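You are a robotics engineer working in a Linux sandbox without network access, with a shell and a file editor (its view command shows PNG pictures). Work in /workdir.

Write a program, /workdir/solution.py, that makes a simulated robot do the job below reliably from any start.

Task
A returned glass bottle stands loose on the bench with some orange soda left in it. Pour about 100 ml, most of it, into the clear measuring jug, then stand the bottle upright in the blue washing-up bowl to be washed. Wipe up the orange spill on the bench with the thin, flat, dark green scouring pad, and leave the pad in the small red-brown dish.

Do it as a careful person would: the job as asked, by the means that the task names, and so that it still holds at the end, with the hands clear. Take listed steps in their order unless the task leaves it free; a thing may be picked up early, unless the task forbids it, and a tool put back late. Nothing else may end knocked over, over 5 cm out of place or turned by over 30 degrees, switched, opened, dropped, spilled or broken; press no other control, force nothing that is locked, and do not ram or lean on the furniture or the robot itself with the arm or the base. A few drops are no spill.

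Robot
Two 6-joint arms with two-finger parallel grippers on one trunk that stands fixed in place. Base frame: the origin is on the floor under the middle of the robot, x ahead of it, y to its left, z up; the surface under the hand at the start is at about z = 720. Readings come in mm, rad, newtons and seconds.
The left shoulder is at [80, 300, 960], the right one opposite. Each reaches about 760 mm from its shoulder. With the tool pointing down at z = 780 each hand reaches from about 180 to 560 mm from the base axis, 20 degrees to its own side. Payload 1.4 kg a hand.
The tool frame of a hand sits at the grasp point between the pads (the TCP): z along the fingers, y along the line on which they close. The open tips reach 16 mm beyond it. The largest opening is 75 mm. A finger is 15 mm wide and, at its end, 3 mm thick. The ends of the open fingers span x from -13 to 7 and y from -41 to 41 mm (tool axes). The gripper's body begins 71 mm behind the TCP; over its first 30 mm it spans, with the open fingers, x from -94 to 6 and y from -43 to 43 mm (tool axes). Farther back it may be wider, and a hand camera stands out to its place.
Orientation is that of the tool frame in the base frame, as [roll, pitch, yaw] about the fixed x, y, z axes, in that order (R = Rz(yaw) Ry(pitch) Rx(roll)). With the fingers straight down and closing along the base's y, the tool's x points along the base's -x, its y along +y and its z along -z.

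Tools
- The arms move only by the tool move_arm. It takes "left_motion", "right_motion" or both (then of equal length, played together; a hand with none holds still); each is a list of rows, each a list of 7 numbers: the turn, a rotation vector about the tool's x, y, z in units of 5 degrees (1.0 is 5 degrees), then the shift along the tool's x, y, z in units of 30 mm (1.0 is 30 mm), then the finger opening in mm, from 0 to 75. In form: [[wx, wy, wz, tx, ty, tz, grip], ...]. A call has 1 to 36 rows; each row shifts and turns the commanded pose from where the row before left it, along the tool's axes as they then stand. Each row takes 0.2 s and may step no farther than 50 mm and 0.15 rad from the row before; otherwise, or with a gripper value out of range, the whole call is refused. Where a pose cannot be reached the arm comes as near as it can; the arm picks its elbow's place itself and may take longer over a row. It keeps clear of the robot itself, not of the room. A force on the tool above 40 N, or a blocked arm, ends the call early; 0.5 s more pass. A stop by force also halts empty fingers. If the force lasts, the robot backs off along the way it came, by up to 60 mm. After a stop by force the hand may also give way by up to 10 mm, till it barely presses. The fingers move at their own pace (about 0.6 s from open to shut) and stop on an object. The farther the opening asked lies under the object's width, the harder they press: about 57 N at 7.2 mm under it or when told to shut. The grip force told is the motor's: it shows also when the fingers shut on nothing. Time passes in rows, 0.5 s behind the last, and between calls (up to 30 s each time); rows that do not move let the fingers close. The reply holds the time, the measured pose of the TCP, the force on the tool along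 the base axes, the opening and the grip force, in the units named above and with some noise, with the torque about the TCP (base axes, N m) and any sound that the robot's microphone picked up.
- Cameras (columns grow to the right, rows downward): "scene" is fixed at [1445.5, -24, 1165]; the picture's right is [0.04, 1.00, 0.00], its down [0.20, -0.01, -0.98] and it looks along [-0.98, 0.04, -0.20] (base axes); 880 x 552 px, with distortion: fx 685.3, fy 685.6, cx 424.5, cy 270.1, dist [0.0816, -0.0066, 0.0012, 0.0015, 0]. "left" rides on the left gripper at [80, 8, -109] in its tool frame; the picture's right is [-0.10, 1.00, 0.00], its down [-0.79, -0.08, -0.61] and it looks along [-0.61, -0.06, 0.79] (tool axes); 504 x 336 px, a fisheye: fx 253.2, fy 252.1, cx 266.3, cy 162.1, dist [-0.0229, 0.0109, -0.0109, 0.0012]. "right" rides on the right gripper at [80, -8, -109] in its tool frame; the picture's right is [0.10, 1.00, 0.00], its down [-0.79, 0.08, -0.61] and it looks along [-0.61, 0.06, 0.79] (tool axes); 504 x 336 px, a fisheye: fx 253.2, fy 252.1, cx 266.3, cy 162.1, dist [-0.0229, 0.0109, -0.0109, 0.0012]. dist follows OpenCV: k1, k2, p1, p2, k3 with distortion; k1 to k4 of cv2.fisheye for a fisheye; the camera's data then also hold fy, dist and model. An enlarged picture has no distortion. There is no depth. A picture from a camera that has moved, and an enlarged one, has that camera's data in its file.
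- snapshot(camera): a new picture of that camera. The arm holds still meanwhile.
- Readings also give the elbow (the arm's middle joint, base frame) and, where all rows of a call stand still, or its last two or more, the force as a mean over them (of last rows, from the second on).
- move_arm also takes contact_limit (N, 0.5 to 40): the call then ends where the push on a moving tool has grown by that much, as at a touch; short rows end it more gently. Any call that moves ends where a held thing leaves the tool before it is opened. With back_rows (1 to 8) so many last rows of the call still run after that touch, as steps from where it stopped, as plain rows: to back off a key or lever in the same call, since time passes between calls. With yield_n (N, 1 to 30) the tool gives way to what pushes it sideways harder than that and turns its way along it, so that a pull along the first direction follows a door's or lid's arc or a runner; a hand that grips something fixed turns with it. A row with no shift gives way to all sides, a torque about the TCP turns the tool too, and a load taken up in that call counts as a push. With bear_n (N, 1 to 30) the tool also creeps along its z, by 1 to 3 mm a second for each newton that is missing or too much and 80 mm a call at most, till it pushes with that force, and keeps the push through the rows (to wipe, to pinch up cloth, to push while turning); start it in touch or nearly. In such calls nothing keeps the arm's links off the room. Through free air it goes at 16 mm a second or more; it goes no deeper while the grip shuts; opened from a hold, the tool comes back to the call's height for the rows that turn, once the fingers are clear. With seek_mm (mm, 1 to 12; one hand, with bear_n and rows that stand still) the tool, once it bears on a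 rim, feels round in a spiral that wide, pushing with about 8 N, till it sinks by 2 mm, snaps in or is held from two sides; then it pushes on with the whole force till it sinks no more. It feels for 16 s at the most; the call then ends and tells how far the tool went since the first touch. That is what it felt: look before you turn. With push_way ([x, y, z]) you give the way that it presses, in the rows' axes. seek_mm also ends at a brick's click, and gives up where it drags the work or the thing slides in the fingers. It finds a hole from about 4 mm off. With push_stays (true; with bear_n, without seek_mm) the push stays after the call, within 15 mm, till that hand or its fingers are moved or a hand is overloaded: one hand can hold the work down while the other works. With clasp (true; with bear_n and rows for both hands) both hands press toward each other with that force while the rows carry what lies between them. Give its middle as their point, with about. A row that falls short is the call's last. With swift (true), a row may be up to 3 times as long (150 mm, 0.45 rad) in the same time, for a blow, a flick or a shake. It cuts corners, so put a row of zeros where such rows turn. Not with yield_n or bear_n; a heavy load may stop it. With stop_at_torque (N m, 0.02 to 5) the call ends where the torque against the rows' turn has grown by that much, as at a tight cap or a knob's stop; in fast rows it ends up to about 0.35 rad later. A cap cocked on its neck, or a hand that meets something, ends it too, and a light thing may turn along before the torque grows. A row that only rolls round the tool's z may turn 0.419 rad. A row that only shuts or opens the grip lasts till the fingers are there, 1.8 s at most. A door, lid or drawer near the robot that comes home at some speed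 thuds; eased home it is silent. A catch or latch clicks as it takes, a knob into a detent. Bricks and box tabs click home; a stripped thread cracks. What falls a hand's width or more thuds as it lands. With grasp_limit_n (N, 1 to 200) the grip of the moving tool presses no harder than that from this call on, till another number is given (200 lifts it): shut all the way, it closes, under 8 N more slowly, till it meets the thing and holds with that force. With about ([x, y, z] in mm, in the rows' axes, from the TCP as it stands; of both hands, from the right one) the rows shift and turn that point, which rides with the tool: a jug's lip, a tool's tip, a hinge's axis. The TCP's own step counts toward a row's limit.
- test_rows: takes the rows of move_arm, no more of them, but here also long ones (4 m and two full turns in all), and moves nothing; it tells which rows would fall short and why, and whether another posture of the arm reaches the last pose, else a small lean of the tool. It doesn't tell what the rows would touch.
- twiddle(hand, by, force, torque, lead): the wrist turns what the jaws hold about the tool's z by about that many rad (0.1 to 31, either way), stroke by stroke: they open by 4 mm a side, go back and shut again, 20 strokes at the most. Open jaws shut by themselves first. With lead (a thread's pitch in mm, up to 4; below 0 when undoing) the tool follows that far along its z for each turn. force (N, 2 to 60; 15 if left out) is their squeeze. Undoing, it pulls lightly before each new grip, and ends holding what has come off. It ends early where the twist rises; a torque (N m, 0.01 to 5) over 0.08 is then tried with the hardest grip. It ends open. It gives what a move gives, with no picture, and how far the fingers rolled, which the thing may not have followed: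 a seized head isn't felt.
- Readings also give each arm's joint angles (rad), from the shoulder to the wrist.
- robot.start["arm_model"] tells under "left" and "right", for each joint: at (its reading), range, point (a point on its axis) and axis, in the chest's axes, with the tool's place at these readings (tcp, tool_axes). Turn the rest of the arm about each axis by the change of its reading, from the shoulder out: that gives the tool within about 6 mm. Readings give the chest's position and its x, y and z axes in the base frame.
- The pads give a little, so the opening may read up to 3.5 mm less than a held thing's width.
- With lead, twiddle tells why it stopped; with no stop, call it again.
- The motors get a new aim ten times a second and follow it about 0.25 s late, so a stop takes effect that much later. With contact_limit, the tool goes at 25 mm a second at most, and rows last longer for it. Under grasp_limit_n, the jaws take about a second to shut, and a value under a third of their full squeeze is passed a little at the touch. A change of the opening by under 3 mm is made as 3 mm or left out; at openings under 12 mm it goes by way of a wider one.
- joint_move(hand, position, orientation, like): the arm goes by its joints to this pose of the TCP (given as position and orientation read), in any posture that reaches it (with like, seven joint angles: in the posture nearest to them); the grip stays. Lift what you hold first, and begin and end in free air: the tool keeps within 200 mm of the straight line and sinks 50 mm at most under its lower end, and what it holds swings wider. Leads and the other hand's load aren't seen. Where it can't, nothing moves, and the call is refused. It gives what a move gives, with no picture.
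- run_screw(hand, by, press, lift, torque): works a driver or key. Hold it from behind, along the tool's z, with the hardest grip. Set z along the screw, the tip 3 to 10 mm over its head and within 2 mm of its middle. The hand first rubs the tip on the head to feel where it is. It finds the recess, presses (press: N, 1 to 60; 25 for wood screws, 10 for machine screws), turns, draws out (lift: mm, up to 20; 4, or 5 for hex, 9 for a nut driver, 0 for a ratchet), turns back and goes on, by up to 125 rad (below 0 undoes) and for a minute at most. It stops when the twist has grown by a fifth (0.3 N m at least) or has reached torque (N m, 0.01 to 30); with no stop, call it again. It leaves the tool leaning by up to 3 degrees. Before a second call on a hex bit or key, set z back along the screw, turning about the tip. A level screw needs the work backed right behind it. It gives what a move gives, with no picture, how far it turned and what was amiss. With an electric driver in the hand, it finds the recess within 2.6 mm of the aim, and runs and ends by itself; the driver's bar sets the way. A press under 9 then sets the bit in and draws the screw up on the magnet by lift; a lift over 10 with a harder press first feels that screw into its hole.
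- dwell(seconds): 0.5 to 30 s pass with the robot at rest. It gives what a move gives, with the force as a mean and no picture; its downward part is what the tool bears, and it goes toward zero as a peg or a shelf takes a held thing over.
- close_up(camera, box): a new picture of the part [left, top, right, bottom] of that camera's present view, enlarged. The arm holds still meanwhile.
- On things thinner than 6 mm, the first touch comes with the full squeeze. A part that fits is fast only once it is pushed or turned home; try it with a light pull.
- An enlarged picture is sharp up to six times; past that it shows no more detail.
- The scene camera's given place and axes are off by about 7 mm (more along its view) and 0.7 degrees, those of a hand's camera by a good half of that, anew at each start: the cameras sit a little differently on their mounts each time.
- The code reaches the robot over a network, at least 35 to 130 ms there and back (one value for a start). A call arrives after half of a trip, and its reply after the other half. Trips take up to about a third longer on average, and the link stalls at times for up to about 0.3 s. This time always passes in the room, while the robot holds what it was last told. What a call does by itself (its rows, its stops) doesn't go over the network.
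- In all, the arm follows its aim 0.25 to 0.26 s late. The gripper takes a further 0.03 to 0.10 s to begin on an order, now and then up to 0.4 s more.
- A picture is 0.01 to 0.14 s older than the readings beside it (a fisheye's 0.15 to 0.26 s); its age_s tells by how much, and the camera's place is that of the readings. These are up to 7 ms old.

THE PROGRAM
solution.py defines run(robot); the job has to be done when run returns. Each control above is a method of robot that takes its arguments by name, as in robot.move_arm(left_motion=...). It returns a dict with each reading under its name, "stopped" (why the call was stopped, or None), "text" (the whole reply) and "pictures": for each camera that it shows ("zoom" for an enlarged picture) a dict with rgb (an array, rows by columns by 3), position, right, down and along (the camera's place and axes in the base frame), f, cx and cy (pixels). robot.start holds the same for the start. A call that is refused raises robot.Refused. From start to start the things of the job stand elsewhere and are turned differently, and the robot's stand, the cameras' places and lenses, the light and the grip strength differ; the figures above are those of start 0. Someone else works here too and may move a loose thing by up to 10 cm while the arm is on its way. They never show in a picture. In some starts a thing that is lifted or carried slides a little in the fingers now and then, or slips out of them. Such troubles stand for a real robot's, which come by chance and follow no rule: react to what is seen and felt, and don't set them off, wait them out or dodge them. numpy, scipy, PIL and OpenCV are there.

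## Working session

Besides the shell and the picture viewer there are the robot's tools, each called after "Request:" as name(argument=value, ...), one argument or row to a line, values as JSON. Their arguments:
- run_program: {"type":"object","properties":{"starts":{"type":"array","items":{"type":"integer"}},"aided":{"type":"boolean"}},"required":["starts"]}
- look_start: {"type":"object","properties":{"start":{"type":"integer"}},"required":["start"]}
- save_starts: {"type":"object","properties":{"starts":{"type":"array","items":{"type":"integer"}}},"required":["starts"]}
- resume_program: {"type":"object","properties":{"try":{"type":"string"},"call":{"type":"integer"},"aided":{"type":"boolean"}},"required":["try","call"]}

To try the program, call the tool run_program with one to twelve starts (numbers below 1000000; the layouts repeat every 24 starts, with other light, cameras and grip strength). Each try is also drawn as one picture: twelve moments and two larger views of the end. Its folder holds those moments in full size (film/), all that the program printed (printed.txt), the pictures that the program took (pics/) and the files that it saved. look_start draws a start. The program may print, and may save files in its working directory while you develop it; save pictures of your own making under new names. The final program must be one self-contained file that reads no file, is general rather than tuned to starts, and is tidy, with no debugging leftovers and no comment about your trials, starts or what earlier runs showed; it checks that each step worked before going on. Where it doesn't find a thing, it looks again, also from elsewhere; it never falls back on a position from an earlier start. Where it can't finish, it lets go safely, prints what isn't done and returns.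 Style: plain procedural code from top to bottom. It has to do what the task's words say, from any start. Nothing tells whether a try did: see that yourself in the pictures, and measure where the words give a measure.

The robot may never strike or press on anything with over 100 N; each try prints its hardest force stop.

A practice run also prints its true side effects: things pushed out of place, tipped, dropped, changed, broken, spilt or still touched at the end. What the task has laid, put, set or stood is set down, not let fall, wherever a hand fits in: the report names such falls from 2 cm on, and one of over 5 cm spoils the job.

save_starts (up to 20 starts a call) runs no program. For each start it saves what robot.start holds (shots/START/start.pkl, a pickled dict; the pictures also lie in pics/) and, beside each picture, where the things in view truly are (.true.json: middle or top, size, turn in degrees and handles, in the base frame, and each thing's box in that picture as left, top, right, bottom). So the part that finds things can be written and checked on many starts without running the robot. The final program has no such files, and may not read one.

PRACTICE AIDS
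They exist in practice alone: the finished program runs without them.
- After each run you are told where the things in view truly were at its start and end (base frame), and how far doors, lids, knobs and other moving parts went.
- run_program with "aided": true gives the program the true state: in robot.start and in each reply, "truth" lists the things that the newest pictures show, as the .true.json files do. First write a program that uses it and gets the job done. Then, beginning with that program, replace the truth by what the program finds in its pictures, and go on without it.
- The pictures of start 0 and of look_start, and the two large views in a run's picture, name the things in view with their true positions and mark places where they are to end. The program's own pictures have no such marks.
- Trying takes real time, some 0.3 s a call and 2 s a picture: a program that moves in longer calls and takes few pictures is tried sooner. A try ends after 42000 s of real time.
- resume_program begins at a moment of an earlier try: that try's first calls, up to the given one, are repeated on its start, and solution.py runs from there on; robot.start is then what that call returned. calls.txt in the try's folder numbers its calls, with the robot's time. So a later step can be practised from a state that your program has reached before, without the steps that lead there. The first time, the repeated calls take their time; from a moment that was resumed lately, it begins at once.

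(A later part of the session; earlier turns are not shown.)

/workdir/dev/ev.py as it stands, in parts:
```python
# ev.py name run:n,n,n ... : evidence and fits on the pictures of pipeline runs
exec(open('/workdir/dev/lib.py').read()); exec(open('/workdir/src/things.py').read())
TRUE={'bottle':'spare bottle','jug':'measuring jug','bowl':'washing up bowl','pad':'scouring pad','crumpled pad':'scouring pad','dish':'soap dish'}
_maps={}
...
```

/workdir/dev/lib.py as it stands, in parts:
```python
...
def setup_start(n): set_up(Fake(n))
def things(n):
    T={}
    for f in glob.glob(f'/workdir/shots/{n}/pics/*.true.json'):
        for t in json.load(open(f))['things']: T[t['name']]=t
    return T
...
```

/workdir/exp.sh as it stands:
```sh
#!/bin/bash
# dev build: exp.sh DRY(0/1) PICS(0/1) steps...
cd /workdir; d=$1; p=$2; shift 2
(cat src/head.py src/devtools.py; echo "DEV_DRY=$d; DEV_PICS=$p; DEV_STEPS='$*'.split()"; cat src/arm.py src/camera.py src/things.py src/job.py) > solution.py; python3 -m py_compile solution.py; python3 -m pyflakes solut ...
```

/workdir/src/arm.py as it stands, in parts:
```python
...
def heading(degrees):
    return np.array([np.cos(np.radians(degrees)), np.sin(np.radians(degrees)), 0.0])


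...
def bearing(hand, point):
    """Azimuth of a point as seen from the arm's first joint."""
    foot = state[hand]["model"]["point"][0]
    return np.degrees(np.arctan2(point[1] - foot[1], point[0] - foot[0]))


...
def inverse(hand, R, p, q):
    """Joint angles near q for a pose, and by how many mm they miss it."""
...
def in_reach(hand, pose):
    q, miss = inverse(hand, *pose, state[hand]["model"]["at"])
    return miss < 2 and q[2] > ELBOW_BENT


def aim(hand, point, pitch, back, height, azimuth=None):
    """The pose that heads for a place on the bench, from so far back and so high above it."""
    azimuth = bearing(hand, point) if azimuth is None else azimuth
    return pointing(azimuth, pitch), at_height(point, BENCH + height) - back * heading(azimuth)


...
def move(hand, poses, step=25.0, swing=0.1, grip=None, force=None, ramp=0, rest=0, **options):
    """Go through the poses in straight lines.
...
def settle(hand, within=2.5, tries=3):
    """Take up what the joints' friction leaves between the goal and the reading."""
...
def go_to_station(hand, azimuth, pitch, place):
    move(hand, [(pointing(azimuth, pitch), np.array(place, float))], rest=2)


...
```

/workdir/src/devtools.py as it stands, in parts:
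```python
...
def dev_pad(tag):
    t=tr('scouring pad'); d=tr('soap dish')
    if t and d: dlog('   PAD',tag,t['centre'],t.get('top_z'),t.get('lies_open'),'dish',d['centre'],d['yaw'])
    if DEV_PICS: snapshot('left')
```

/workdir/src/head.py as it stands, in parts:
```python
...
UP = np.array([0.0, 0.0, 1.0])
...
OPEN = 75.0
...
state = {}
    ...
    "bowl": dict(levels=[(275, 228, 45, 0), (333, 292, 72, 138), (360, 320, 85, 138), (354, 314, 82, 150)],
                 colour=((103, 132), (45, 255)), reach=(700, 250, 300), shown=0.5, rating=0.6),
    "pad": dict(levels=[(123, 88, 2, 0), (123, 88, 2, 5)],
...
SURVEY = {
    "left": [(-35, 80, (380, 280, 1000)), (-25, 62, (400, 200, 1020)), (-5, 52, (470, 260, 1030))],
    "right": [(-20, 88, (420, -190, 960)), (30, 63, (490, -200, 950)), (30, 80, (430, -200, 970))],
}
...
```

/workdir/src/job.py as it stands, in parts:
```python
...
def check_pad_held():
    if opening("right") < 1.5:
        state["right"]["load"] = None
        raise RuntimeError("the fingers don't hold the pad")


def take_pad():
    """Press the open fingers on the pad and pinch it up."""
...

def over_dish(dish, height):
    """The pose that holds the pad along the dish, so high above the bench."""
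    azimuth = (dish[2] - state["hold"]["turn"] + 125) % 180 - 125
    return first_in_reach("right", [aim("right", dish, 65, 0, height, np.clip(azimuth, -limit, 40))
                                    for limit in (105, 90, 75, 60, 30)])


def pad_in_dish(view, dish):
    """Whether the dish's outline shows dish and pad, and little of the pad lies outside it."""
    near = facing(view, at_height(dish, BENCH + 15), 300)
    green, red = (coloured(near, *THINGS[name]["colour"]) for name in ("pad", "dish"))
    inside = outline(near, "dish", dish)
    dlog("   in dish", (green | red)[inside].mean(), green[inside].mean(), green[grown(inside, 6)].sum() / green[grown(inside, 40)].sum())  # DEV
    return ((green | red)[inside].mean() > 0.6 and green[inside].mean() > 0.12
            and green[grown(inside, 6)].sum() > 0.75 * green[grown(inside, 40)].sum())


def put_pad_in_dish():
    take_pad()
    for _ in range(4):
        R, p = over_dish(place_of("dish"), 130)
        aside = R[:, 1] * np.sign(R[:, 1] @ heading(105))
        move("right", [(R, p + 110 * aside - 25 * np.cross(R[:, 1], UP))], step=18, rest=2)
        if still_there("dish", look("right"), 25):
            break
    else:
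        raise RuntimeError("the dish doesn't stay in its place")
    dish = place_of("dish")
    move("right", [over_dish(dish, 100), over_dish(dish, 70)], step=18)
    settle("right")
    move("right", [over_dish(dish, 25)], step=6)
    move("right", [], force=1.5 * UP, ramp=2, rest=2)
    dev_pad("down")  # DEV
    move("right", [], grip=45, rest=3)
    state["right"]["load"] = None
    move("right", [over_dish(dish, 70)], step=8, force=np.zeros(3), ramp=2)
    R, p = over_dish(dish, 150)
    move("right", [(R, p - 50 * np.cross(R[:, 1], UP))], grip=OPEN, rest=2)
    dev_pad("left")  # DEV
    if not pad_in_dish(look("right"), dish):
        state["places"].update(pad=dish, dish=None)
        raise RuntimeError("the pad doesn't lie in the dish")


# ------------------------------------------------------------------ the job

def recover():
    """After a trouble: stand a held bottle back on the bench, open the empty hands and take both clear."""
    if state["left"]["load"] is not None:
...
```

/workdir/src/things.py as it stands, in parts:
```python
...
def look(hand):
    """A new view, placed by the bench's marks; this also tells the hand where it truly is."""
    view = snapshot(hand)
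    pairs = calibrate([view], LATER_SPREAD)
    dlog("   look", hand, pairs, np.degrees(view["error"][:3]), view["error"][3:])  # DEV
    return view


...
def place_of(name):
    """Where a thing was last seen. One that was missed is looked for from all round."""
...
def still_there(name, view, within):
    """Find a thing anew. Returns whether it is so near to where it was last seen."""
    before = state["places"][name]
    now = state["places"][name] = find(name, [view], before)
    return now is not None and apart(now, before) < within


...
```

View /workdir/runs/022_start107/film.png

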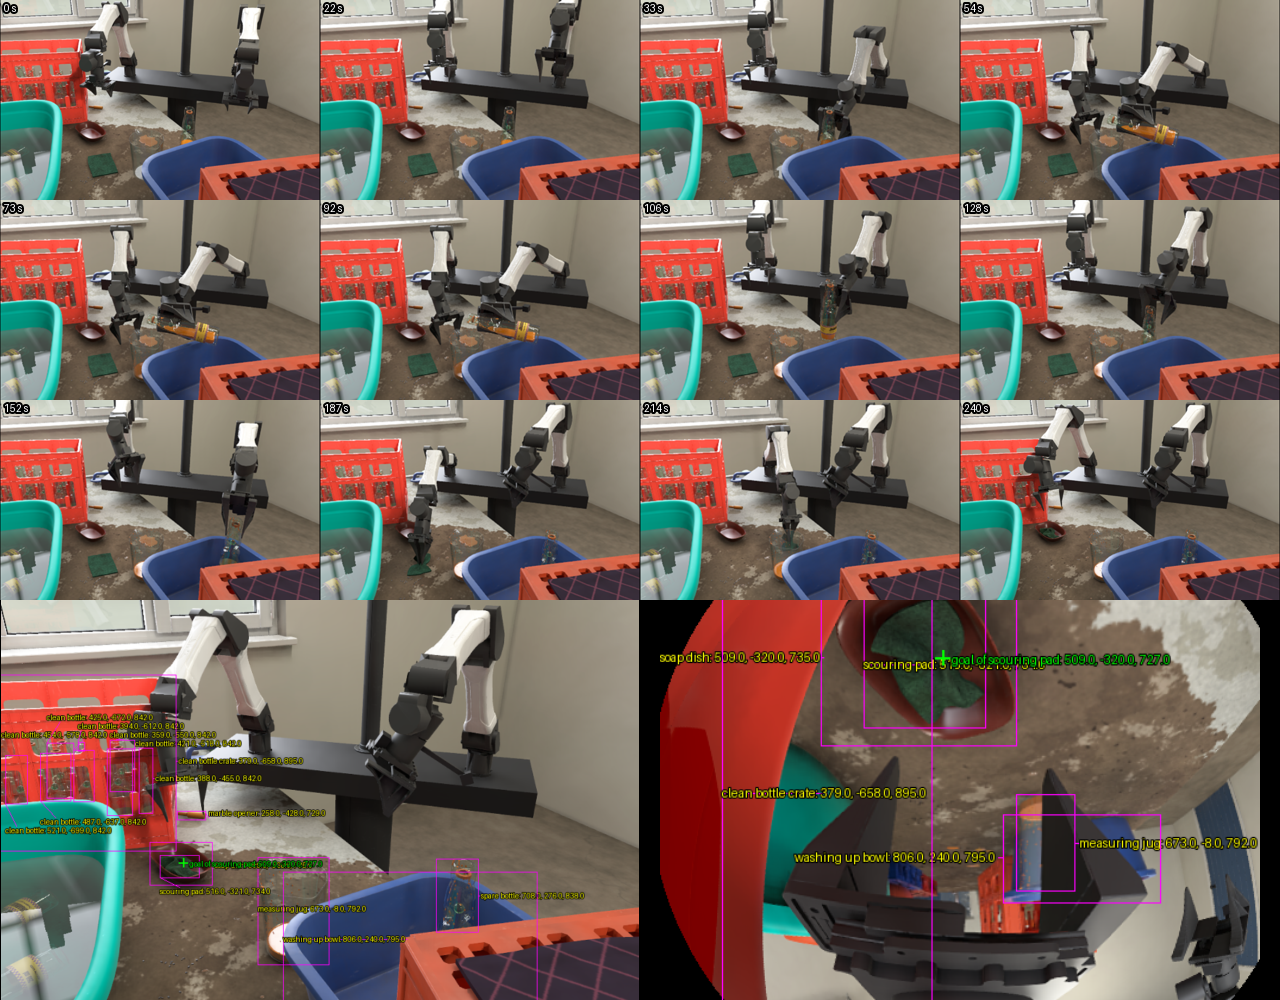

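```bash
cd /workdir; for s in 107 115 113; do grep -B2 "find bowl" runs/022_start$s/dev.txt | grep -E "pic v|find bowl" | sed -E 's/ +/ /g' | tr '\n' ' '; echo; done; a=""; for s in 107 115 113; do a="$a 022_start$s:3,4,$(grep -B2 "find bowl" runs/022_start$s/dev.txt | grep "pic v" | tail -1 | sed -E 's/.*v0*([0-9]+)_.*/\1/')"; done; python3 dev/ev.py bowl $a
```

```text
 find bowl [805.97 240.54 137.91] 0.89 true [806. 240.] -45.0  pic v035_right  find bowl [797.57 269.5 -13.7 ] 0.88 true [806. 240.] -45.0  pic v036_right  find bowl [797.24 267.88 158.29] 0.87 true [806. 240.] -45.0  pic v037_right  find bowl [799.03 270.29 -22.88] 0.88 true [806. 240.] -45.0 
 find bowl [811.11 299.37 135.75] 0.89 true [806. 311.] -45.0  pic v034_right  find bowl [806.56 336.23 -9.37] 0.82 true [806. 311.] -45.0  pic v035_right  find bowl [805.99 336.62 -11.65] 0.82 true [806. 311.] -45.0  pic v036_right  find bowl [813.87 342.05 -4.99] 0.82 true [806. 311.] -45.0 
 find bowl [773.42 196.06 136.66] 0.9 true [771. 205.] -45.0  pic v035_right  find bowl [770.96 221.39 -24.32] 0.84 true [771. 205.] -45.0  pic v036_right  find bowl [773.76 222.61 -26.23] 0.85 true [771. 205.] -45.0  pic v037_right  find bowl [772.72 221.82 154.97] 0.84 true [771. 205.] -45.0 
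['022_start107 3 r0.88', '[ -0.   -0.7 184.2]']
['022_start107 4 r0.89', '[0.1 0.7 2.4]']
['022_start107 37 r0.88', '[ -2.8  24.8 196.2]']
['022_start115 3 r0.89', '[  3.5 -11.7 181. ]']
['022_start115 4 r0.82', '[  6.8 -11.6 185.8]']
['022_start115 36 r0.82', '[ 7.9 31.  40. ]']
['022_start113 3 r0.89', '[  7.7 -11.7   4.2]']
['022_start113 4 r0.92', '[  6.  -11.1   1.5]']
['022_start113 37 r0.84', '[  1.7  16.8 200. ]']
```

View /workdir/dev/m.png

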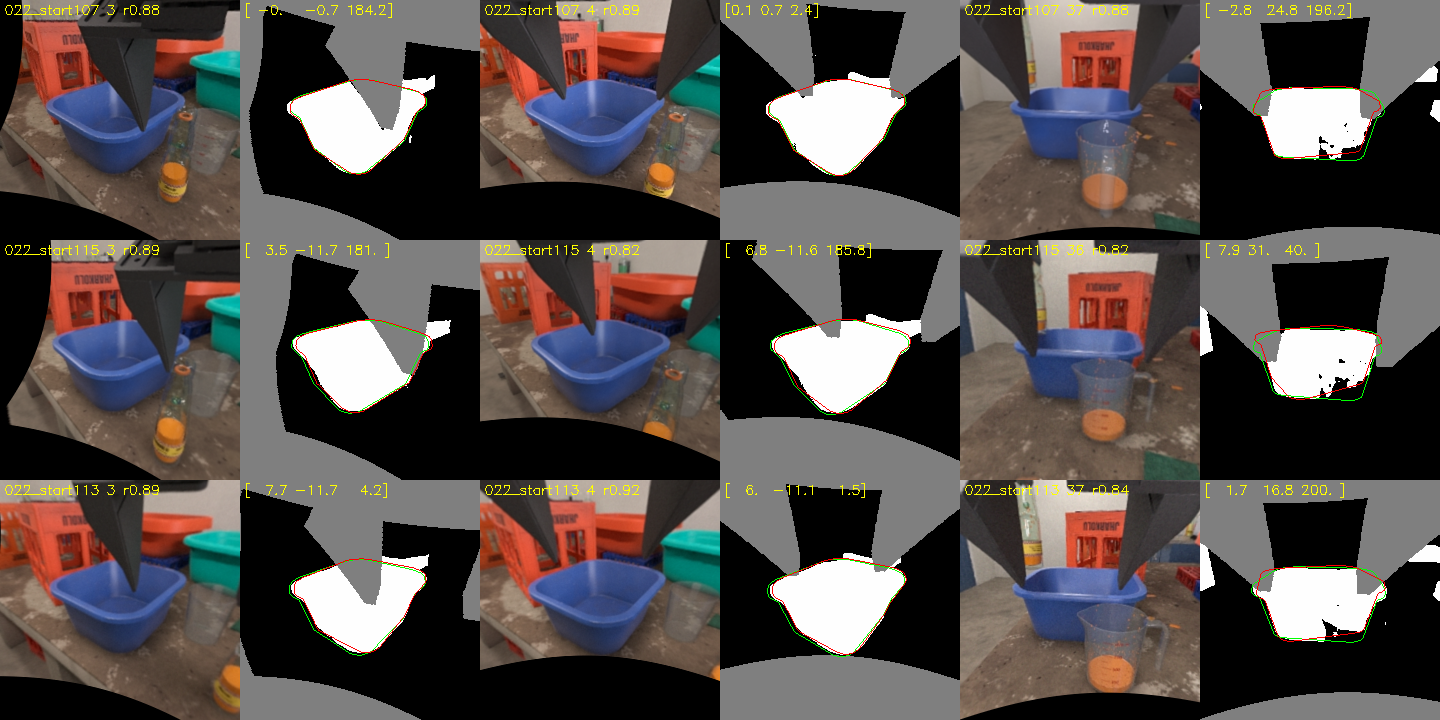

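```bash
cd /workdir; python3 - <<'EOF'
def sub(f,a,b,n=1):
    s=open(f).read(); assert s.count(a)>=1,(f,a); open(f,'w').write(s.replace(a,b) if n==0 else s.replace(a,b,n))
sub('src/head.py','colour=((103, 132), (45, 255)), reach=(700, 250, 300)','colour=((103, 132), (45, 255)), foreign=((-30, 100), (55, 255)),\n                 reach=(700, 250, 300)')
EOF
a=""; for d in runs/022_* runs/021_* runs/019_*; do a="$a $(basename $d):3,4,$(grep -B2 "find bowl" $d/dev.txt | grep "pic v" | tail -1 | sed -E 's/.*v0*([0-9]+)_.*/\1/')"; done; python3 dev/ev.py bowl $a | paste - - - | sed -E "s/[]\[',]//g; s/ +/ /g; s/\t[0-9]+_start[0-9]+/ |/g"
```

```text
022_start105 3 r0.90 0.4 -9.1 180.4 | 4 r0.92 -2.2 -8. 180.  | 34 r0.98 -1.1 -0.1 186.7
022_start107 3 r0.90 -5.4 1.9 181.7 | 4 r0.90 -3.9 2.3 182.9 | 37 r0.99 -5.8 4.7 182.9
022_start111 3 r0.89 0.6 -11.9 0.7 | 4 r0.94 0.4 -11.5 179.9 | 36 r0.99 -0.2 -12. -2.4
022_start113 3 r0.90 1.9 -10.3 1.7 | 4 r0.94 -0.5 -8.5 181.2 | 37 r0.98 0.9 -5.2 180. 
022_start115 3 r0.94 -0.8 -7.6 181.2 | 4 r0.84 0.4 -9.3 183.3 | 36 r0.96 0.4 -7.8 178.3
022_start119 3 r0.90 4.2 -6.8 0.3 | 4 r0.95 3.5 -6.6 0.5 | 34 r0.97 1.9 -7.1 178.8
021_start21 3 r0.91 4.4 -3.2 183.3 | 4 r0.93 3.3 -2.6 2.8 | 41 r0.99 1.8 2.3 186.7
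021_start3 3 r0.90 2.8 -20.7 180.  | 4 r0.95 2.8 -18.8 178.3 | 45 r0.98 -1.8 -12. 187.9
019_start1 3 r0.97 2.7 3.2 182.5 | 4 r0.84 -0.2 3. 183.3 | 21 r0.99 0.6 -0.4 178.3
019_start2 3 r0.89 3.9 -12.8 0.5 | 4 r0.96 3.3 -13. 179.7 | 19 r0.93 1.9 -21.3 169.9
```

```bash
cd /workdir; python3 - <<'EOF'
def sub(f,a,b,n=1):
    s=open(f).read(); assert s.count(a)>=1,(f,a); open(f,'w').write(s.replace(a,b) if n==0 else s.replace(a,b,n))
def between(f,a,b,new):
    s=open(f).read(); i=s.index(a); j=s.index(b,i); open(f,'w').write(s[:i]+new+s[j:])
J='src/job.py'
between(J,'def over_dish','def pad_in_dish','''def azimuth_for_dish(dish):
    """The heading that lays the pad best along the dish. The wrist never swings out to the right,
    where the crate stands."""
    wanted = dish[2] - state["hold"]["turn"]
    headings = sorted(bearing("right", dish) - np.arange(0, 121, 5), key=lambda a: abs(np.sin(np.radians(a - wanted))))
    for azimuth in headings:
        if all(in_reach("right", aim("right", dish, 65, 0, height, azimuth)) for height in (25, 150)):
            return azimuth
    raise RuntimeError("the right hand can't reach the dish")


''')
EOF
cat > dev/k5.py <<'EOF'
exec(open('/workdir/dev/lib.py').read()); exec(open('/workdir/src/things.py').read())
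src=open('/workdir/src/job.py').read(); exec(src[src.index('def azimuth_for_dish'):src.index('def pad_in_dish')])
for s in range(24):
    setup_start(s); T=things(s); d=np.r_[T['soap dish']['centre'][:2],T['soap dish']['yaw']]; p=T['scouring pad']['centre']
    state['hold']=dict(turn=37-bearing('right',p)); a=azimuth_for_dish(d)
    R,P=aim('right',d,65,25,130,a); aside=R[:,1]*np.sign(R[:,1]@heading(105))
    ok=[x for x in range(-150,0,5) if in_reach('right',aim('right',d,65,0,25,x))]
    q,_=inverse('right',*aim('right',d,65,0,25,a),state['right']['model']['at'])
    print(s,d,'bear',round(bearing('right',d)),'az',round(a),'mis',round((a+state['hold']['turn']-d[2]+90)%180-90),'lowest',min(ok),'side ok',in_reach('right',(R,P+110*aside)),(P+110*aside).round(),q[3:].round(1))
EOF
python3 dev/k5.py
```

```text
0 [ 460. -299.  141.] bear 0 az -70 mis -2 lowest -110 side ok True [ 555. -238.  850.] [0.5 2.  1.3]
1 [ 409. -170.   61.] bear 20 az 20 mis -21 lowest -90 side ok True [347. -76. 850.] [-0.   1.6  0. ]
2 [ 408. -301.  146.] bear 0 az -65 mis 1 lowest -110 side ok True [ 497. -232.  850.] [0.3 2.  1.2]
3 [ 470. -327.   93.] bear -4 az -114 mis 2 lowest -115 side ok False [ 379. -260.  850.] [0.9 2.  2. ]
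4 [ 404. -296.   38.] bear 1 az 1 mis -9 lowest -110 side ok True [ 378. -186.  850.] [-0.1  1.6 -0. ]
5 [ 337. -232.   -7.] bear 14 az -36 mis -1 lowest -95 side ok True [ 382. -128.  850.] [0.  1.9 0.9]
6 [ 432. -340.   -2.] bear -6 az -31 mis -1 lowest -115 side ok True [ 467. -233.  850.] [0.  1.8 0.4]
7 [ 460. -249. -168.] bear 7 az -13 mis 1 lowest -105 side ok True [ 460. -136.  850.] [0.1 1.7 0.3]
8 [ 471. -253.  104.] bear 7 az -103 mis -2 lowest -105 side ok False [ 370. -203.  850.] [0.9 2.  2. ]
9 [ 443. -346.   -3.] bear -7 az -32 mis 0 lowest -115 side ok True [ 480. -239.  850.] [0.1 1.8 0.4]
10 [ 542. -290. -119.] bear 1 az 1 mis -34 lowest -110 side ok True [ 515. -181.  850.] [0.2 1.6 0. ]
11 [ 509. -320.   58.] bear -3 az -3 mis -35 lowest -115 side ok True [ 489. -209.  850.] [ 0.2  1.6 -0. ]
12 [ 358. -291.  -53.] bear 2 az -83 mis -2 lowest -105 side ok True [ 246. -279.  850.] [0.4 2.  1.6]
13 [ 426. -297.  134.] bear 0 az -75 mis 0 lowest -110 side ok True [ 525. -244.  850.] [0.4 2.  1.4]
14 [ 445. -231.  158.] bear 10 az -50 mis -2 lowest -100 side ok True [ 513. -141.  850.] [0.3 2.  1.1]
15 [ 318. -239.  -63.] bear 13 az -92 mis 0 lowest -95 side ok False [ 209. -211.  850.] [0.5 2.  2. ]
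16 [ 442. -310.  129.] bear -1 az -81 mis -2 lowest -110 side ok True [ 330. -302.  850.] [0.5 2.  1.5]
17 [ 430. -362.  -65.] bear -10 az -95 mis -1 lowest -120 side ok True [ 322. -328.  850.] [0.6 2.  1.6]
18 [ 395. -210.  -55.] bear 15 az -80 mis 1 lowest -95 side ok True [ 282. -205.  850.] [0.6 2.  1.8]
19 [ 415. -177.  145.] bear 19 az -56 mis -1 lowest -90 side ok True [492. -95. 850.] [0.5 2.  1.4]
20 [ 408. -302.  111.] bear 0 az -100 mis 1 lowest -110 side ok False [ 304. -258.  850.] [0.7 2.  1.9]
21 [ 426. -258.  109.] bear 7 az -98 mis -2 lowest -105 side ok False [ 321. -217.  850.] [0.8 2.  1.9]
22 [ 490. -269.  135.] bear 4 az -76 mis -2 lowest -105 side ok True [ 377. -272.  850.] [0.7 2.  1.5]
23 [ 356. -267.  138.] bear 6 az -74 mis 0 lowest -100 side ok True [ 455. -212.  850.] [0.4 2.  1.5]
```

```bash
cd /workdir; python3 - <<'EOF'
def sub(f,a,b,n=1):
    s=open(f).read(); assert s.count(a)>=1,(f,a); open(f,'w').write(s.replace(a,b) if n==0 else s.replace(a,b,n))
def between(f,a,b,new):
    s=open(f).read(); i=s.index(a); j=s.index(b,i); open(f,'w').write(s[:i]+new+s[j:])
J='src/job.py'
sub(J,'np.arange(0, 121, 5)','np.arange(0, 106, 5)')
between(J,'def put_pad_in_dish','# ------------------------------------------------------------------ the job','''def put_pad_in_dish():
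    take_pad()
    for _ in range(4):
        dish = place_of("dish")
        R, p = aim("right", dish, 65, 25, 130, azimuth_for_dish(dish))
        aside = R[:, 1] * np.sign(R[:, 1] @ heading(105))
        move("right", [(R, p + 110 * aside)], step=18, rest=2)
        if still_there("dish", look("right"), 25):
            break
    else:
        raise RuntimeError("the dish doesn't stay in its place")
    check_pad_held()
    dish = place_of("dish")
    azimuth = azimuth_for_dish(dish)
    move("right", [aim("right", dish, 65, 0, height, azimuth) for height in (100, 70)], step=18)
    settle("right")
    move("right", [aim("right", dish, 65, 0, 25, azimuth)], step=6)
    move("right", [], force=1.5 * UP, ramp=2, rest=2)
    dev_pad("down")  # DEV
    move("right", [], grip=45, rest=3)
    state["right"]["load"], state["places"]["pad"] = None, dish
    move("right", [aim("right", dish, 65, 0, 70, azimuth)], step=8, force=np.zeros(3), ramp=2)
    move("right", [aim("right", dish, 65, 50, 150, azimuth)], grip=OPEN, rest=2)
    dev_pad("left")  # DEV
    if not pad_in_dish(look("right"), dish):
        state["places"]["dish"] = None
        raise RuntimeError("the pad doesn't lie in the dish")
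    go_to_station("right", *SURVEY["right"][-1])


''')
EOF
sed -n '/^def check_pad_held/,/^def azimuth_for_dish/p' src/job.py | head -5; grep -n "left the tool" -B4 -A3 runs/022_start111/dev.txt | sed -E 's/ +/ /g' | cut -c1-230; ./exp.sh 1 0 pour_soda put_bottle_in_bowl check_bottle_upright wipe_spill put_pad_in_dish
```

```text
def check_pad_held():
    if opening("right") < 1.5:
        state["right"]["load"] = None
        raise RuntimeError("the fingers don't hold the pad")

132- find bottle [532.83 45.74 0. ] 0.79 true [534. 50.] 55.0
133-t=115.5 l p=530 47 909 err=-3 1 1 / 0.3 0.4 0.1 j4=0.014 q3=1.83 F=-5 2 0 w=75.0 [534.0, 50.0, 834.0] tilt 0 yaw 55.0 
134-t=116.5 l p=533 45 909 err=1 -0 1 / -0.1 -0.3 -0.0 j4=0.006 q3=1.83 F=-4 2 1 w=75.0 [534.0, 50.0, 834.0] tilt 0 yaw 55.0 
135-t=118.1 l p=534 45 910 err=1 -1 2 / -0.2 -0.5 0.0 j4=0.004 q3=1.82 F=-2 2 -0 w=39.5 [533.0, 48.0, 834.0] tilt 1 yaw 55.0 
136:t=121.2 l p=549 38 997 err=16 -8 29 / -3.3 -6.1 -0.0 j4=-0.008 q3=1.68 F=-0 -1 0 w=0.0 ['stopped in row 10 (left hand): the held thing left the tool; the commanded pose is now the measured one'] [526.0, 53.0, 834.0] tilt 0 yaw
137:TROUBLE put_bottle_in_bowl the left arm stopped: stopped in row 10 (left hand): the held thing left the tool; the commanded pose is now the measured one
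138-t=123.0 l p=549 38 997 err=-0 -0 0 / 0.0 0.0 0.0 j4=0.002 q3=1.67 F=0 -0 0 w=75.0 [526.0, 53.0, 834.0] tilt 0 yaw 53.0 
139-t=124.6 l p=498 65 1031 err=3 -2 1 / -0.1 -0.2 -0.0 j4=-0.002 q3=1.85 F=6 -3 2 w=75.0 [526.0, 53.0, 834.0] tilt 0 yaw 53.0 
140-t=126.0 r p=430 -198 963 err=0 2 -7 / 1.0 -0.1 0.0 j4=-0.015 q3=1.30 F=-0 -1 -0 w=75.0 [526.0, 53.0, 834.0] tilt 0 yaw 53.0 
```

Request:
run_program(
  starts=[130,131,132,134,136,138,140,142],
  aided=true,
)

```text
start 130: the program ran to its end; ended at 197 s after 111 calls; force stops 0; side effects: none; picture: runs/023_start130/film.png
truly, at the start (base frame, mm): spare bottle middle [513.0, 159.0, 834.0], turned -176.0 degrees; measuring jug middle [710.0, -3.0, 792.0], turned -45.0 degrees; washing up bowl middle [806.0, 240.0, 795.0], turned -45.0 degrees; scouring pad middle [689.0, -175.0, 723.0], its own corners [[714.0, -99.0, 723.0], [614.0, -174.0, 723.0], [663.0, -248.0, 725.0], [762.0, -173.0, 723.0]], 100% lying open; soap dish middle [542.0, -290.0, 735.0], turned -119.0 degrees; clean bottle middle [388.0, -455.0, 842.0], turned 83.0 degrees; clean bottle middle [325.0, -489.0, 842.0], turned -36.0 degrees; clean bottle middle [421.0, -518.0, 842.0], turned 111.0 degrees; marble opener middle [258.0, -428.0, 729.0], turned -176.0 degrees; clean bottle middle [359.0, -550.0, 842.0], turned -13.0 degrees; clean bottle middle [454.0, -578.0, 842.0], turned 124.0 degrees; clean bottle middle [394.0, -612.0, 842.0], turned -57.0 degrees; clean bottle middle [331.0, -644.0, 842.0], turned -65.0 degrees; clean bottle middle [487.0, -637.0, 842.0], turned 122.0 degrees; clean bottle crate middle [379.0, -658.0, 895.0], turned -61.0 degrees; clean bottle middle [425.0, -672.0, 842.0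], turned -14.0 degrees
truly, at the end (base frame, mm): spare bottle middle [716.0, 243.0, 838.0], turned -160.0 degrees; measuring jug middle [710.0, -3.0, 792.0], turned -45.0 degrees; washing up bowl middle [806.0, 240.0, 795.0], turned -45.0 degrees; scouring pad middle [547.0, -295.0, 735.0], its own corners [[578.0, -238.0, 732.0], [493.0, -289.0, 754.0], [511.0, -330.0, 730.0], [601.0, -304.0, 764.0]], 67% lying open; soap dish middle [542.0, -290.0, 735.0], turned -119.0 degrees; clean bottle middle [388.0, -455.0, 842.0], turned 83.0 degrees; clean bottle middle [325.0, -489.0, 842.0], turned -36.0 degrees; clean bottle middle [421.0, -518.0, 842.0], turned 111.0 degrees; marble opener middle [258.0, -428.0, 729.0], turned -176.0 degrees; clean bottle middle [359.0, -550.0, 842.0], turned -13.0 degrees; clean bottle middle [454.0, -578.0, 842.0], turned 124.0 degrees; clean bottle middle [394.0, -612.0, 842.0], turned -57.0 degrees
The jug holds 100 ml.
The job is done.

start 131: the program ran to its end; ended at 205 s after 115 calls; force stops 0; side effects: none; picture: runs/023_start131/film.png
truly, at the start (base frame, mm): spare bottle middle [575.0, 128.0, 834.0], turned 149.0 degrees; measuring jug middle [673.0, -8.0, 792.0], turned -135.0 degrees; washing up bowl middle [806.0, 240.0, 795.0], turned -45.0 degrees; scouring pad middle [689.0, -175.0, 723.0], its own corners [[714.0, -99.0, 723.0], [614.0, -174.0, 723.0], [663.0, -248.0, 725.0], [762.0, -173.0, 723.0]], 100% lying open; soap dish middle [509.0, -320.0, 735.0], turned 58.0 degrees; clean bottle middle [388.0, -455.0, 842.0], turned 83.0 degrees; clean bottle middle [325.0, -489.0, 842.0], turned -36.0 degrees; clean bottle middle [421.0, -518.0, 842.0], turned 111.0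 degrees; marble opener middle [258.0, -428.0, 729.0], turned -176.0 degrees; clean bottle middle [359.0, -550.0, 842.0], turned -13.0 degrees; clean bottle middle [454.0, -578.0, 842.0], turned 124.0 degrees; clean bottle middle [394.0, -612.0, 842.0], turned -57.0 degrees; clean bottle middle [487.0, -637.0, 842.0], turned 122.0 degrees; clean bottle middle [331.0, -644.0, 842.0], turned -65.0 degrees; clean bottle crate middle [379.0, -658.0, 895.0], turned -61.0 degrees; clean bottle middle [425.0, -672.0, 842.0], turned -14.0 degrees
truly, at the end (base frame, mm): spare bottle middle [714.0, 250.0, 838.0], turned 170.0 degrees; measuring jug middle [673.0, -8.0, 792.0], turned -135.0 degrees; washing up bowl middle [806.0, 240.0, 795.0], turned -45.0 degrees; scouring pad middle [515.0, -324.0, 739.0], its own corners [[549.0, -274.0, 727.0], [459.0, -298.0, 755.0], [489.0, -345.0, 726.0], [562.0, -349.0, 763.0]], 58% lying open; soap dish middle [509.0, -320.0, 735.0], turned 58.0 degrees; clean bottle middle [388.0, -455.0, 842.0], turned 83.0 degrees; clean bottle middle [421.0, -518.0, 842.0], turned 111.0 degrees; marble opener middle [258.0, -428.0, 729.0], turned -176.0 degrees; clean bottle middle [359.0, -550.0, 842.0], turned -13.0 degrees; clean bottle middle [454.0, -578.0, 842.0], turned 124.0 degrees; clean bottle middle [394.0, -612.0, 842.0], turned -57.0 degrees
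The jug holds 100 ml.
The job is done.

start 132: the program ran to its end; ended at 204 s after 111 calls; force stops 0; side effects: none; picture: runs/023_start132/film.png
truly, at the start (base frame, mm): spare bottle middle [477.0, 124.0, 834.0], turned 48.0 degrees; measuring jug middle [620.0, -31.0, 792.0], turned -116.0 degrees; washing up bowl middle [771.0, 205.0, 795.0], turned -45.0 degrees; scouring pad middle [654.0, -210.0, 723.0], its own corners [[679.0, -134.0, 723.0], [579.0, -209.0, 723.0], [627.0, -283.0, 725.0], [727.0, -208.0, 723.0]], 100% lying open; soap dish middle [358.0, -291.0, 735.0], turned -53.0 degrees; clean bottle middle [353.0, -490.0, 842.0], turned 83.0 degrees; clean bottle middle [290.0, -524.0, 842.0], turned -36.0 degrees; clean bottle middle [385.0, -553.0, 842.0], turned 111.0 degrees; marble opener middle [223.0, -463.0, 729.0], turned -176.0 degrees; clean bottle middle [324.0, -585.0, 842.0], turned -13.0 degrees; clean bottle middle [419.0, -614.0, 842.0], turned 124.0 degrees; clean bottle middle [358.0, -647.0, 842.0], turned -57.0 degrees; clean bottle middle [452.0, -673.0, 842.0], turned 122.0 degrees; clean bottle middle [295.0, -679.0, 842.0], turned -65.0 degrees; clean bottle crate middle [343.0, -694.0, 895.0], turned -61.0 degrees; clean bottle middle [390.0, -707.0, 842.0], turned -14.0 degrees
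truly, at the end (base frame, mm): spare bottle middle [681.0, 211.0, 838.0], turned 63.0 degrees; measuring jug middle [620.0, -31.0, 792.0], turned -116.0 degrees; washing up bowl middle [771.0, 205.0, 795.0], turned -45.0 degrees; scouring pad middle [343.0, -289.0, 734.0], its own corners [[405.0, -324.0, 727.0], [340.0, -250.0, 726.0], [308.0, -262.0, 727.0], [337.0, -315.0, 726.0]], 64% lying open; soap dish middle [357.0, -292.0, 735.0], turned -52.0 degrees; clean bottle middle [353.0, -490.0, 842.0], turned 83.0 degrees; clean bottle middle [385.0, -553.0, 842.0], turned 111.0 degrees; marble opener middle [223.0, -463.0, 729.0], turned -176.0 degrees; clean bottle middle [324.0, -585.0, 842.0], turned -13.0 degrees; clean bottle middle [419.0, -614.0, 842.0], turned 124.0 degrees
The jug holds 100 ml.
The job is done.

start 134: the program ran to its end; ended at 204 s after 111 calls; force stops 0; side effects: none; picture: runs/023_start134/film.png
truly, at the start (base frame, mm): spare bottle middle [572.0, 119.0, 834.0], turned 150.0 degrees; measuring jug middle [665.0, -11.0, 792.0], turned -129.0 degrees; washing up bowl middle [806.0, 240.0, 795.0], turned -45.0 degrees; scouring pad middle [689.0, -175.0, 723.0], its own corners [[714.0, -99.0, 723.0], [614.0, -174.0, 723.0], [663.0, -248.0, 725.0], [762.0, -173.0, 723.0]], 100% lying open; soap dish middle [445.0, -231.0, 735.0], turned 158.0 degrees; clean bottle middle [388.0, -455.0, 842.0], turned 83.0 degrees; clean bottle middle [325.0, -489.0, 842.0], turned -36.0 degrees; clean bottle middle [421.0, -518.0, 842.0], turned 111.0 degrees; marble opener middle [258.0, -428.0, 729.0], turned -176.0 degrees; clean bottle middle [359.0, -550.0, 842.0], turned -13.0 degrees; clean bottle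 middle [454.0, -578.0, 842.0], turned 124.0 degrees; clean bottle middle [394.0, -612.0, 842.0], turned -57.0 degrees; clean bottle middle [487.0, -637.0, 842.0], turned 122.0 degrees; clean bottle middle [331.0, -644.0, 842.0], turned -65.0 degrees; clean bottle crate middle [379.0, -658.0, 895.0], turned -61.0 degrees; clean bottle middle [425.0, -672.0, 842.0], turned -14.0 degrees
truly, at the end (base frame, mm): spare bottle middle [716.0, 233.0, 838.0], turned 164.0 degrees; measuring jug middle [665.0, -11.0, 792.0], turned -129.0 degrees; washing up bowl middle [806.0, 240.0, 795.0], turned -45.0 degrees; scouring pad middle [441.0, -234.0, 734.0], its own corners [[497.0, -220.0, 731.0], [422.0, -190.0, 726.0], [380.0, -242.0, 747.0], [473.0, -288.0, 755.0]], 67% lying open; soap dish middle [445.0, -231.0, 735.0], turned 159.0 degrees; clean bottle middle [388.0, -455.0, 842.0], turned 83.0 degrees; clean bottle middle [421.0, -518.0, 842.0], turned 111.0 degrees; marble opener middle [258.0, -428.0, 729.0], turned -176.0 degrees; clean bottle middle [359.0, -550.0, 842.0], turned -13.0 degrees; clean bottle middle [454.0, -578.0, 842.0], turned 124.0 degrees; clean bottle middle [394.0, -612.0, 842.0], turned -57.0 degrees
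The jug holds 100 ml.
The job is done.

start 136: the program ran to its end; ended at 206 s after 114 calls; force stops 0; side effects: none; picture: runs/023_start136/film.png
truly, at the start (base frame, mm): spare bottle middle [557.0, 100.0, 834.0], turned 10.0 degrees; measuring jug middle [627.0, -40.0, 792.0], turned 46.0 degrees; washing up bowl middle [771.0, 205.0, 795.0], turned -45.0 degrees; scouring pad middle [654.0, -210.0, 723.0], its own corners [[679.0, -134.0, 723.0], [579.0, -209.0, 723.0], [627.0, -283.0, 725.0], [727.0, -208.0, 723.0]], 100% lying open; soap dish middle [442.0, -310.0, 735.0], turned 129.0 degrees; clean bottle middle [353.0, -490.0, 842.0], turned 83.0 degrees; clean bottle middle [290.0, -524.0, 842.0], turned -36.0 degrees; clean bottle middle [385.0, -553.0, 842.0], turned 111.0 degrees; marble opener middle [223.0, -463.0, 729.0], turned -176.0 degrees; clean bottle middle [324.0, -585.0, 842.0], turned -13.0 degrees; clean bottle middle [419.0, -614.0, 842.0], turned 124.0 degrees; clean bottle middle [358.0, -647.0, 842.0], turned -57.0 degrees; clean bottle middle [452.0, -673.0, 842.0], turned 122.0 degrees; clean bottle crate middle [343.0, -694.0, 895.0], turned -61.0 degrees; clean bottle middle [390.0, -707.0, 842.0], turned -14.0 degrees; clean bottle middle [486.0, -734.0, 842.0], turned 99.0 degrees
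truly, at the end (base frame, mm): spare bottle middle [679.0, 208.0, 838.0], turned 27.0 degrees; measuring jug middle [627.0, -40.0, 792.0], turned 46.0 degrees; washing up bowl middle [771.0, 205.0, 795.0], turned -45.0 degrees; scouring pad middle [439.0, -314.0, 733.0], its own corners [[494.0, -323.0, 736.0], [432.0, -256.0, 726.0], [396.0, -300.0, 727.0], [455.0, -365.0, 727.0]], 64% lying open; soap dish middle [442.0, -310.0, 735.0], turned 129.0 degrees; clean bottle middle [353.0, -490.0, 842.0], turned 83.0 degrees; clean bottle middle [290.0, -524.0, 842.0], turned -36.0 degrees; clean bottle middle [385.0, -553.0, 842.0], turned 111.0 degrees; marble opener middle [223.0, -463.0, 729.0], turned -176.0 degrees; clean bottle middle [324.0, -585.0, 842.0], turned -13.0 degrees; clean bottle middle [419.0, -614.0, 842.0], turned 124.0 degrees
The jug holds 100 ml.
The job is done.

start 138: the program ran to its end; ended at 199 s after 111 calls; force stops 0; side effects: none; picture: runs/023_start138/film.png
truly, at the start (base frame, mm): spare bottle middle [518.0, 73.0, 834.0], turned -25.0 degrees; measuring jug middle [710.0, -3.0, 792.0], turned -45.0 degrees; washing up bowl middle [806.0, 240.0, 795.0], turned -45.0 degrees; scouring pad middle [689.0, -175.0, 723.0], its own corners [[714.0, -99.0, 723.0], [614.0, -174.0, 723.0], [663.0, -248.0, 725.0], [762.0, -173.0, 723.0]], 100% lying open; soap dish middle [395.0, -210.0, 735.0], turned -55.0 degrees; clean bottle middle [388.0, -455.0, 842.0], turned 83.0 degrees; clean bottle middle [325.0, -489.0, 842.0], turned -36.0 degrees; clean bottle middle [421.0, -518.0, 842.0], turned 111.0 degrees; marble opener middle [258.0, -428.0, 729.0], turned -176.0 degrees; clean bottle middle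 [359.0, -550.0, 842.0], turned -13.0 degrees; clean bottle middle [394.0, -612.0, 842.0], turned -57.0 degrees; clean bottle crate middle [379.0, -658.0, 895.0], turned -61.0 degrees
truly, at the end (base frame, mm): spare bottle middle [714.0, 229.0, 838.0], turned -5.0 degrees; measuring jug middle [710.0, -3.0, 792.0], turned -45.0 degrees; washing up bowl middle [806.0, 240.0, 795.0], turned -45.0 degrees; scouring pad middle [391.0, -213.0, 734.0], its own corners [[445.0, -232.0, 730.0], [403.0, -167.0, 727.0], [363.0, -192.0, 726.0], [388.0, -254.0, 726.0]], 56% lying open; soap dish middle [395.0, -210.0, 735.0], turned -55.0 degrees; clean bottle middle [388.0, -455.0, 842.0], turned 83.0 degrees; clean bottle middle [325.0, -489.0, 842.0], turned -36.0 degrees; clean bottle middle [421.0, -518.0, 842.0], turned 111.0 degrees; marble opener middle [258.0, -428.0, 729.0], turned -176.0 degrees; clean bottle middle [359.0, -550.0, 842.0], turned -13.0 degrees
The jug holds 100 ml.
The job is done.

start 140: the program ran to its end; ended at 199 s after 110 calls; force stops 0; side effects: none; picture: runs/023_start140/film.png
truly, at the start (base frame, mm): spare bottle middle [525.0, 128.0, 834.0], turned 117.0 degrees; measuring jug middle [710.0, -74.0, 792.0], turned -45.0 degrees; washing up bowl middle [806.0, 170.0, 795.0], turned -45.0 degrees; scouring pad middle [689.0, -245.0, 723.0], its own corners [[714.0, -169.0, 723.0], [614.0, -245.0, 723.0], [663.0, -319.0, 725.0], [762.0, -244.0, 723.0]], 100% lying open; soap dish middle [408.0, -302.0, 735.0], turned 111.0 degrees; clean bottle middle [388.0, -526.0, 842.0], turned 83.0 degrees; clean bottle middle [325.0, -559.0, 842.0], turned -36.0 degrees; marble opener middle [258.0,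 -498.0, 729.0], turned -176.0 degrees; clean bottle middle [421.0, -588.0, 842.0], turned 111.0 degrees; clean bottle middle [359.0, -620.0, 842.0], turned -13.0 degrees; clean bottle middle [454.0, -649.0, 842.0], turned 124.0 degrees; clean bottle crate middle [379.0, -729.0, 895.0], turned -61.0 degrees
truly, at the end (base frame, mm): spare bottle middle [718.0, 190.0, 838.0], turned 128.0 degrees; measuring jug middle [710.0, -74.0, 792.0], turned -45.0 degrees; washing up bowl middle [806.0, 170.0, 795.0], turned -45.0 degrees; scouring pad middle [414.0, -316.0, 734.0], its own corners [[383.0, -324.0, 727.0], [429.0, -271.0, 727.0], [379.0, -265.0, 729.0], [395.0, -376.0, 755.0]], 58% lying open; soap dish middle [408.0, -302.0, 735.0], turned 111.0 degrees; clean bottle middle [388.0, -526.0, 842.0], turned 83.0 degrees; clean bottle middle [325.0, -559.0, 842.0], turned -36.0 degrees; clean bottle middle [421.0, -588.0, 842.0], turned 111.0 degrees; marble opener middle [258.0, -498.0, 729.0], turned -176.0 degrees; clean bottle middle [359.0, -620.0, 842.0], turned -13.0 degrees
The jug holds 100 ml.
The job is done.

start 142: the program ran to its end; ended at 168 s after 105 calls; force stops 0; side effects: none; picture: runs/023_start142/film.png
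truly, at the start (base frame, mm): spare bottle middle [474.0, 26.0, 834.0], turned 143.0 degrees; measuring jug middle [618.0, -31.0, 792.0], turned 139.0 degrees; washing up bowl middle [771.0, 205.0, 795.0], turned -45.0 degrees; scouring pad middle [654.0, -210.0, 723.0], its own corners [[679.0, -134.0, 723.0], [579.0, -209.0, 723.0], [627.0, -283.0, 725.0], [727.0, -208.0, 723.0]], 100% lying open; soap dish middle [490.0, -269.0, 735.0], turned 135.0 degrees; clean bottle middle [353.0, -490.0, 842.0], turned 83.0 degrees; clean bottle middle [290.0, -524.0, 842.0], turned -36.0 degrees; clean bottle middle [385.0, -553.0, 842.0], turned 111.0 degrees; marble opener middle [223.0, -463.0, 729.0], turned -176.0 degrees; clean bottle middle [324.0, -585.0, 842.0], turned -13.0 degrees; clean bottle middle [419.0, -614.0, 842.0], turned 124.0 degrees; clean bottle middle [358.0, -647.0, 842.0], turned -57.0 degrees; clean bottle middle [452.0, -673.0, 842.0], turned 122.0 degrees; clean bottle middle [295.0, -679.0, 842.0], turned -65.0 degrees; clean bottle crate middle [343.0, -694.0, 895.0], turned -61.0 degrees; clean bottle middle [390.0, -707.0, 842.0], turned -14.0 degrees
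truly, at the end (base frame, mm): spare bottle middle [476.0, 23.0, 834.0], turned 145.0 degrees; measuring jug middle [618.0, -31.0, 792.0], turned 139.0 degrees; washing up bowl middle [771.0, 205.0, 795.0], turned -45.0 degrees; scouring pad middle [654.0, -210.0, 723.0], its own corners [[679.0, -134.0, 723.0], [579.0, -209.0, 723.0], [627.0, -283.0, 725.0], [727.0, -208.0, 723.0]], 100% lying open; soap dish middle [490.0, -269.0, 735.0], turned 135.0 degrees; clean bottle middle [353.0, -490.0, 842.0], turned 83.0 degrees
Trouble in pour_soda: the left arm stopped: stopped in row 8 (left hand): the held thing left the tool; the commanded pose is now the measured one.
Trouble in pour_soda: the jug is nowhere to be seen.
Trouble in pour_soda: the jug is nowhere to be seen.
Trouble in pour_soda: the jug is nowhere to be seen.
Not done: pour about 100 ml into the jug; put the bottle in the bowl; have the bottle stand upright there; wipe up the spill; leave the pad in the dish.
```

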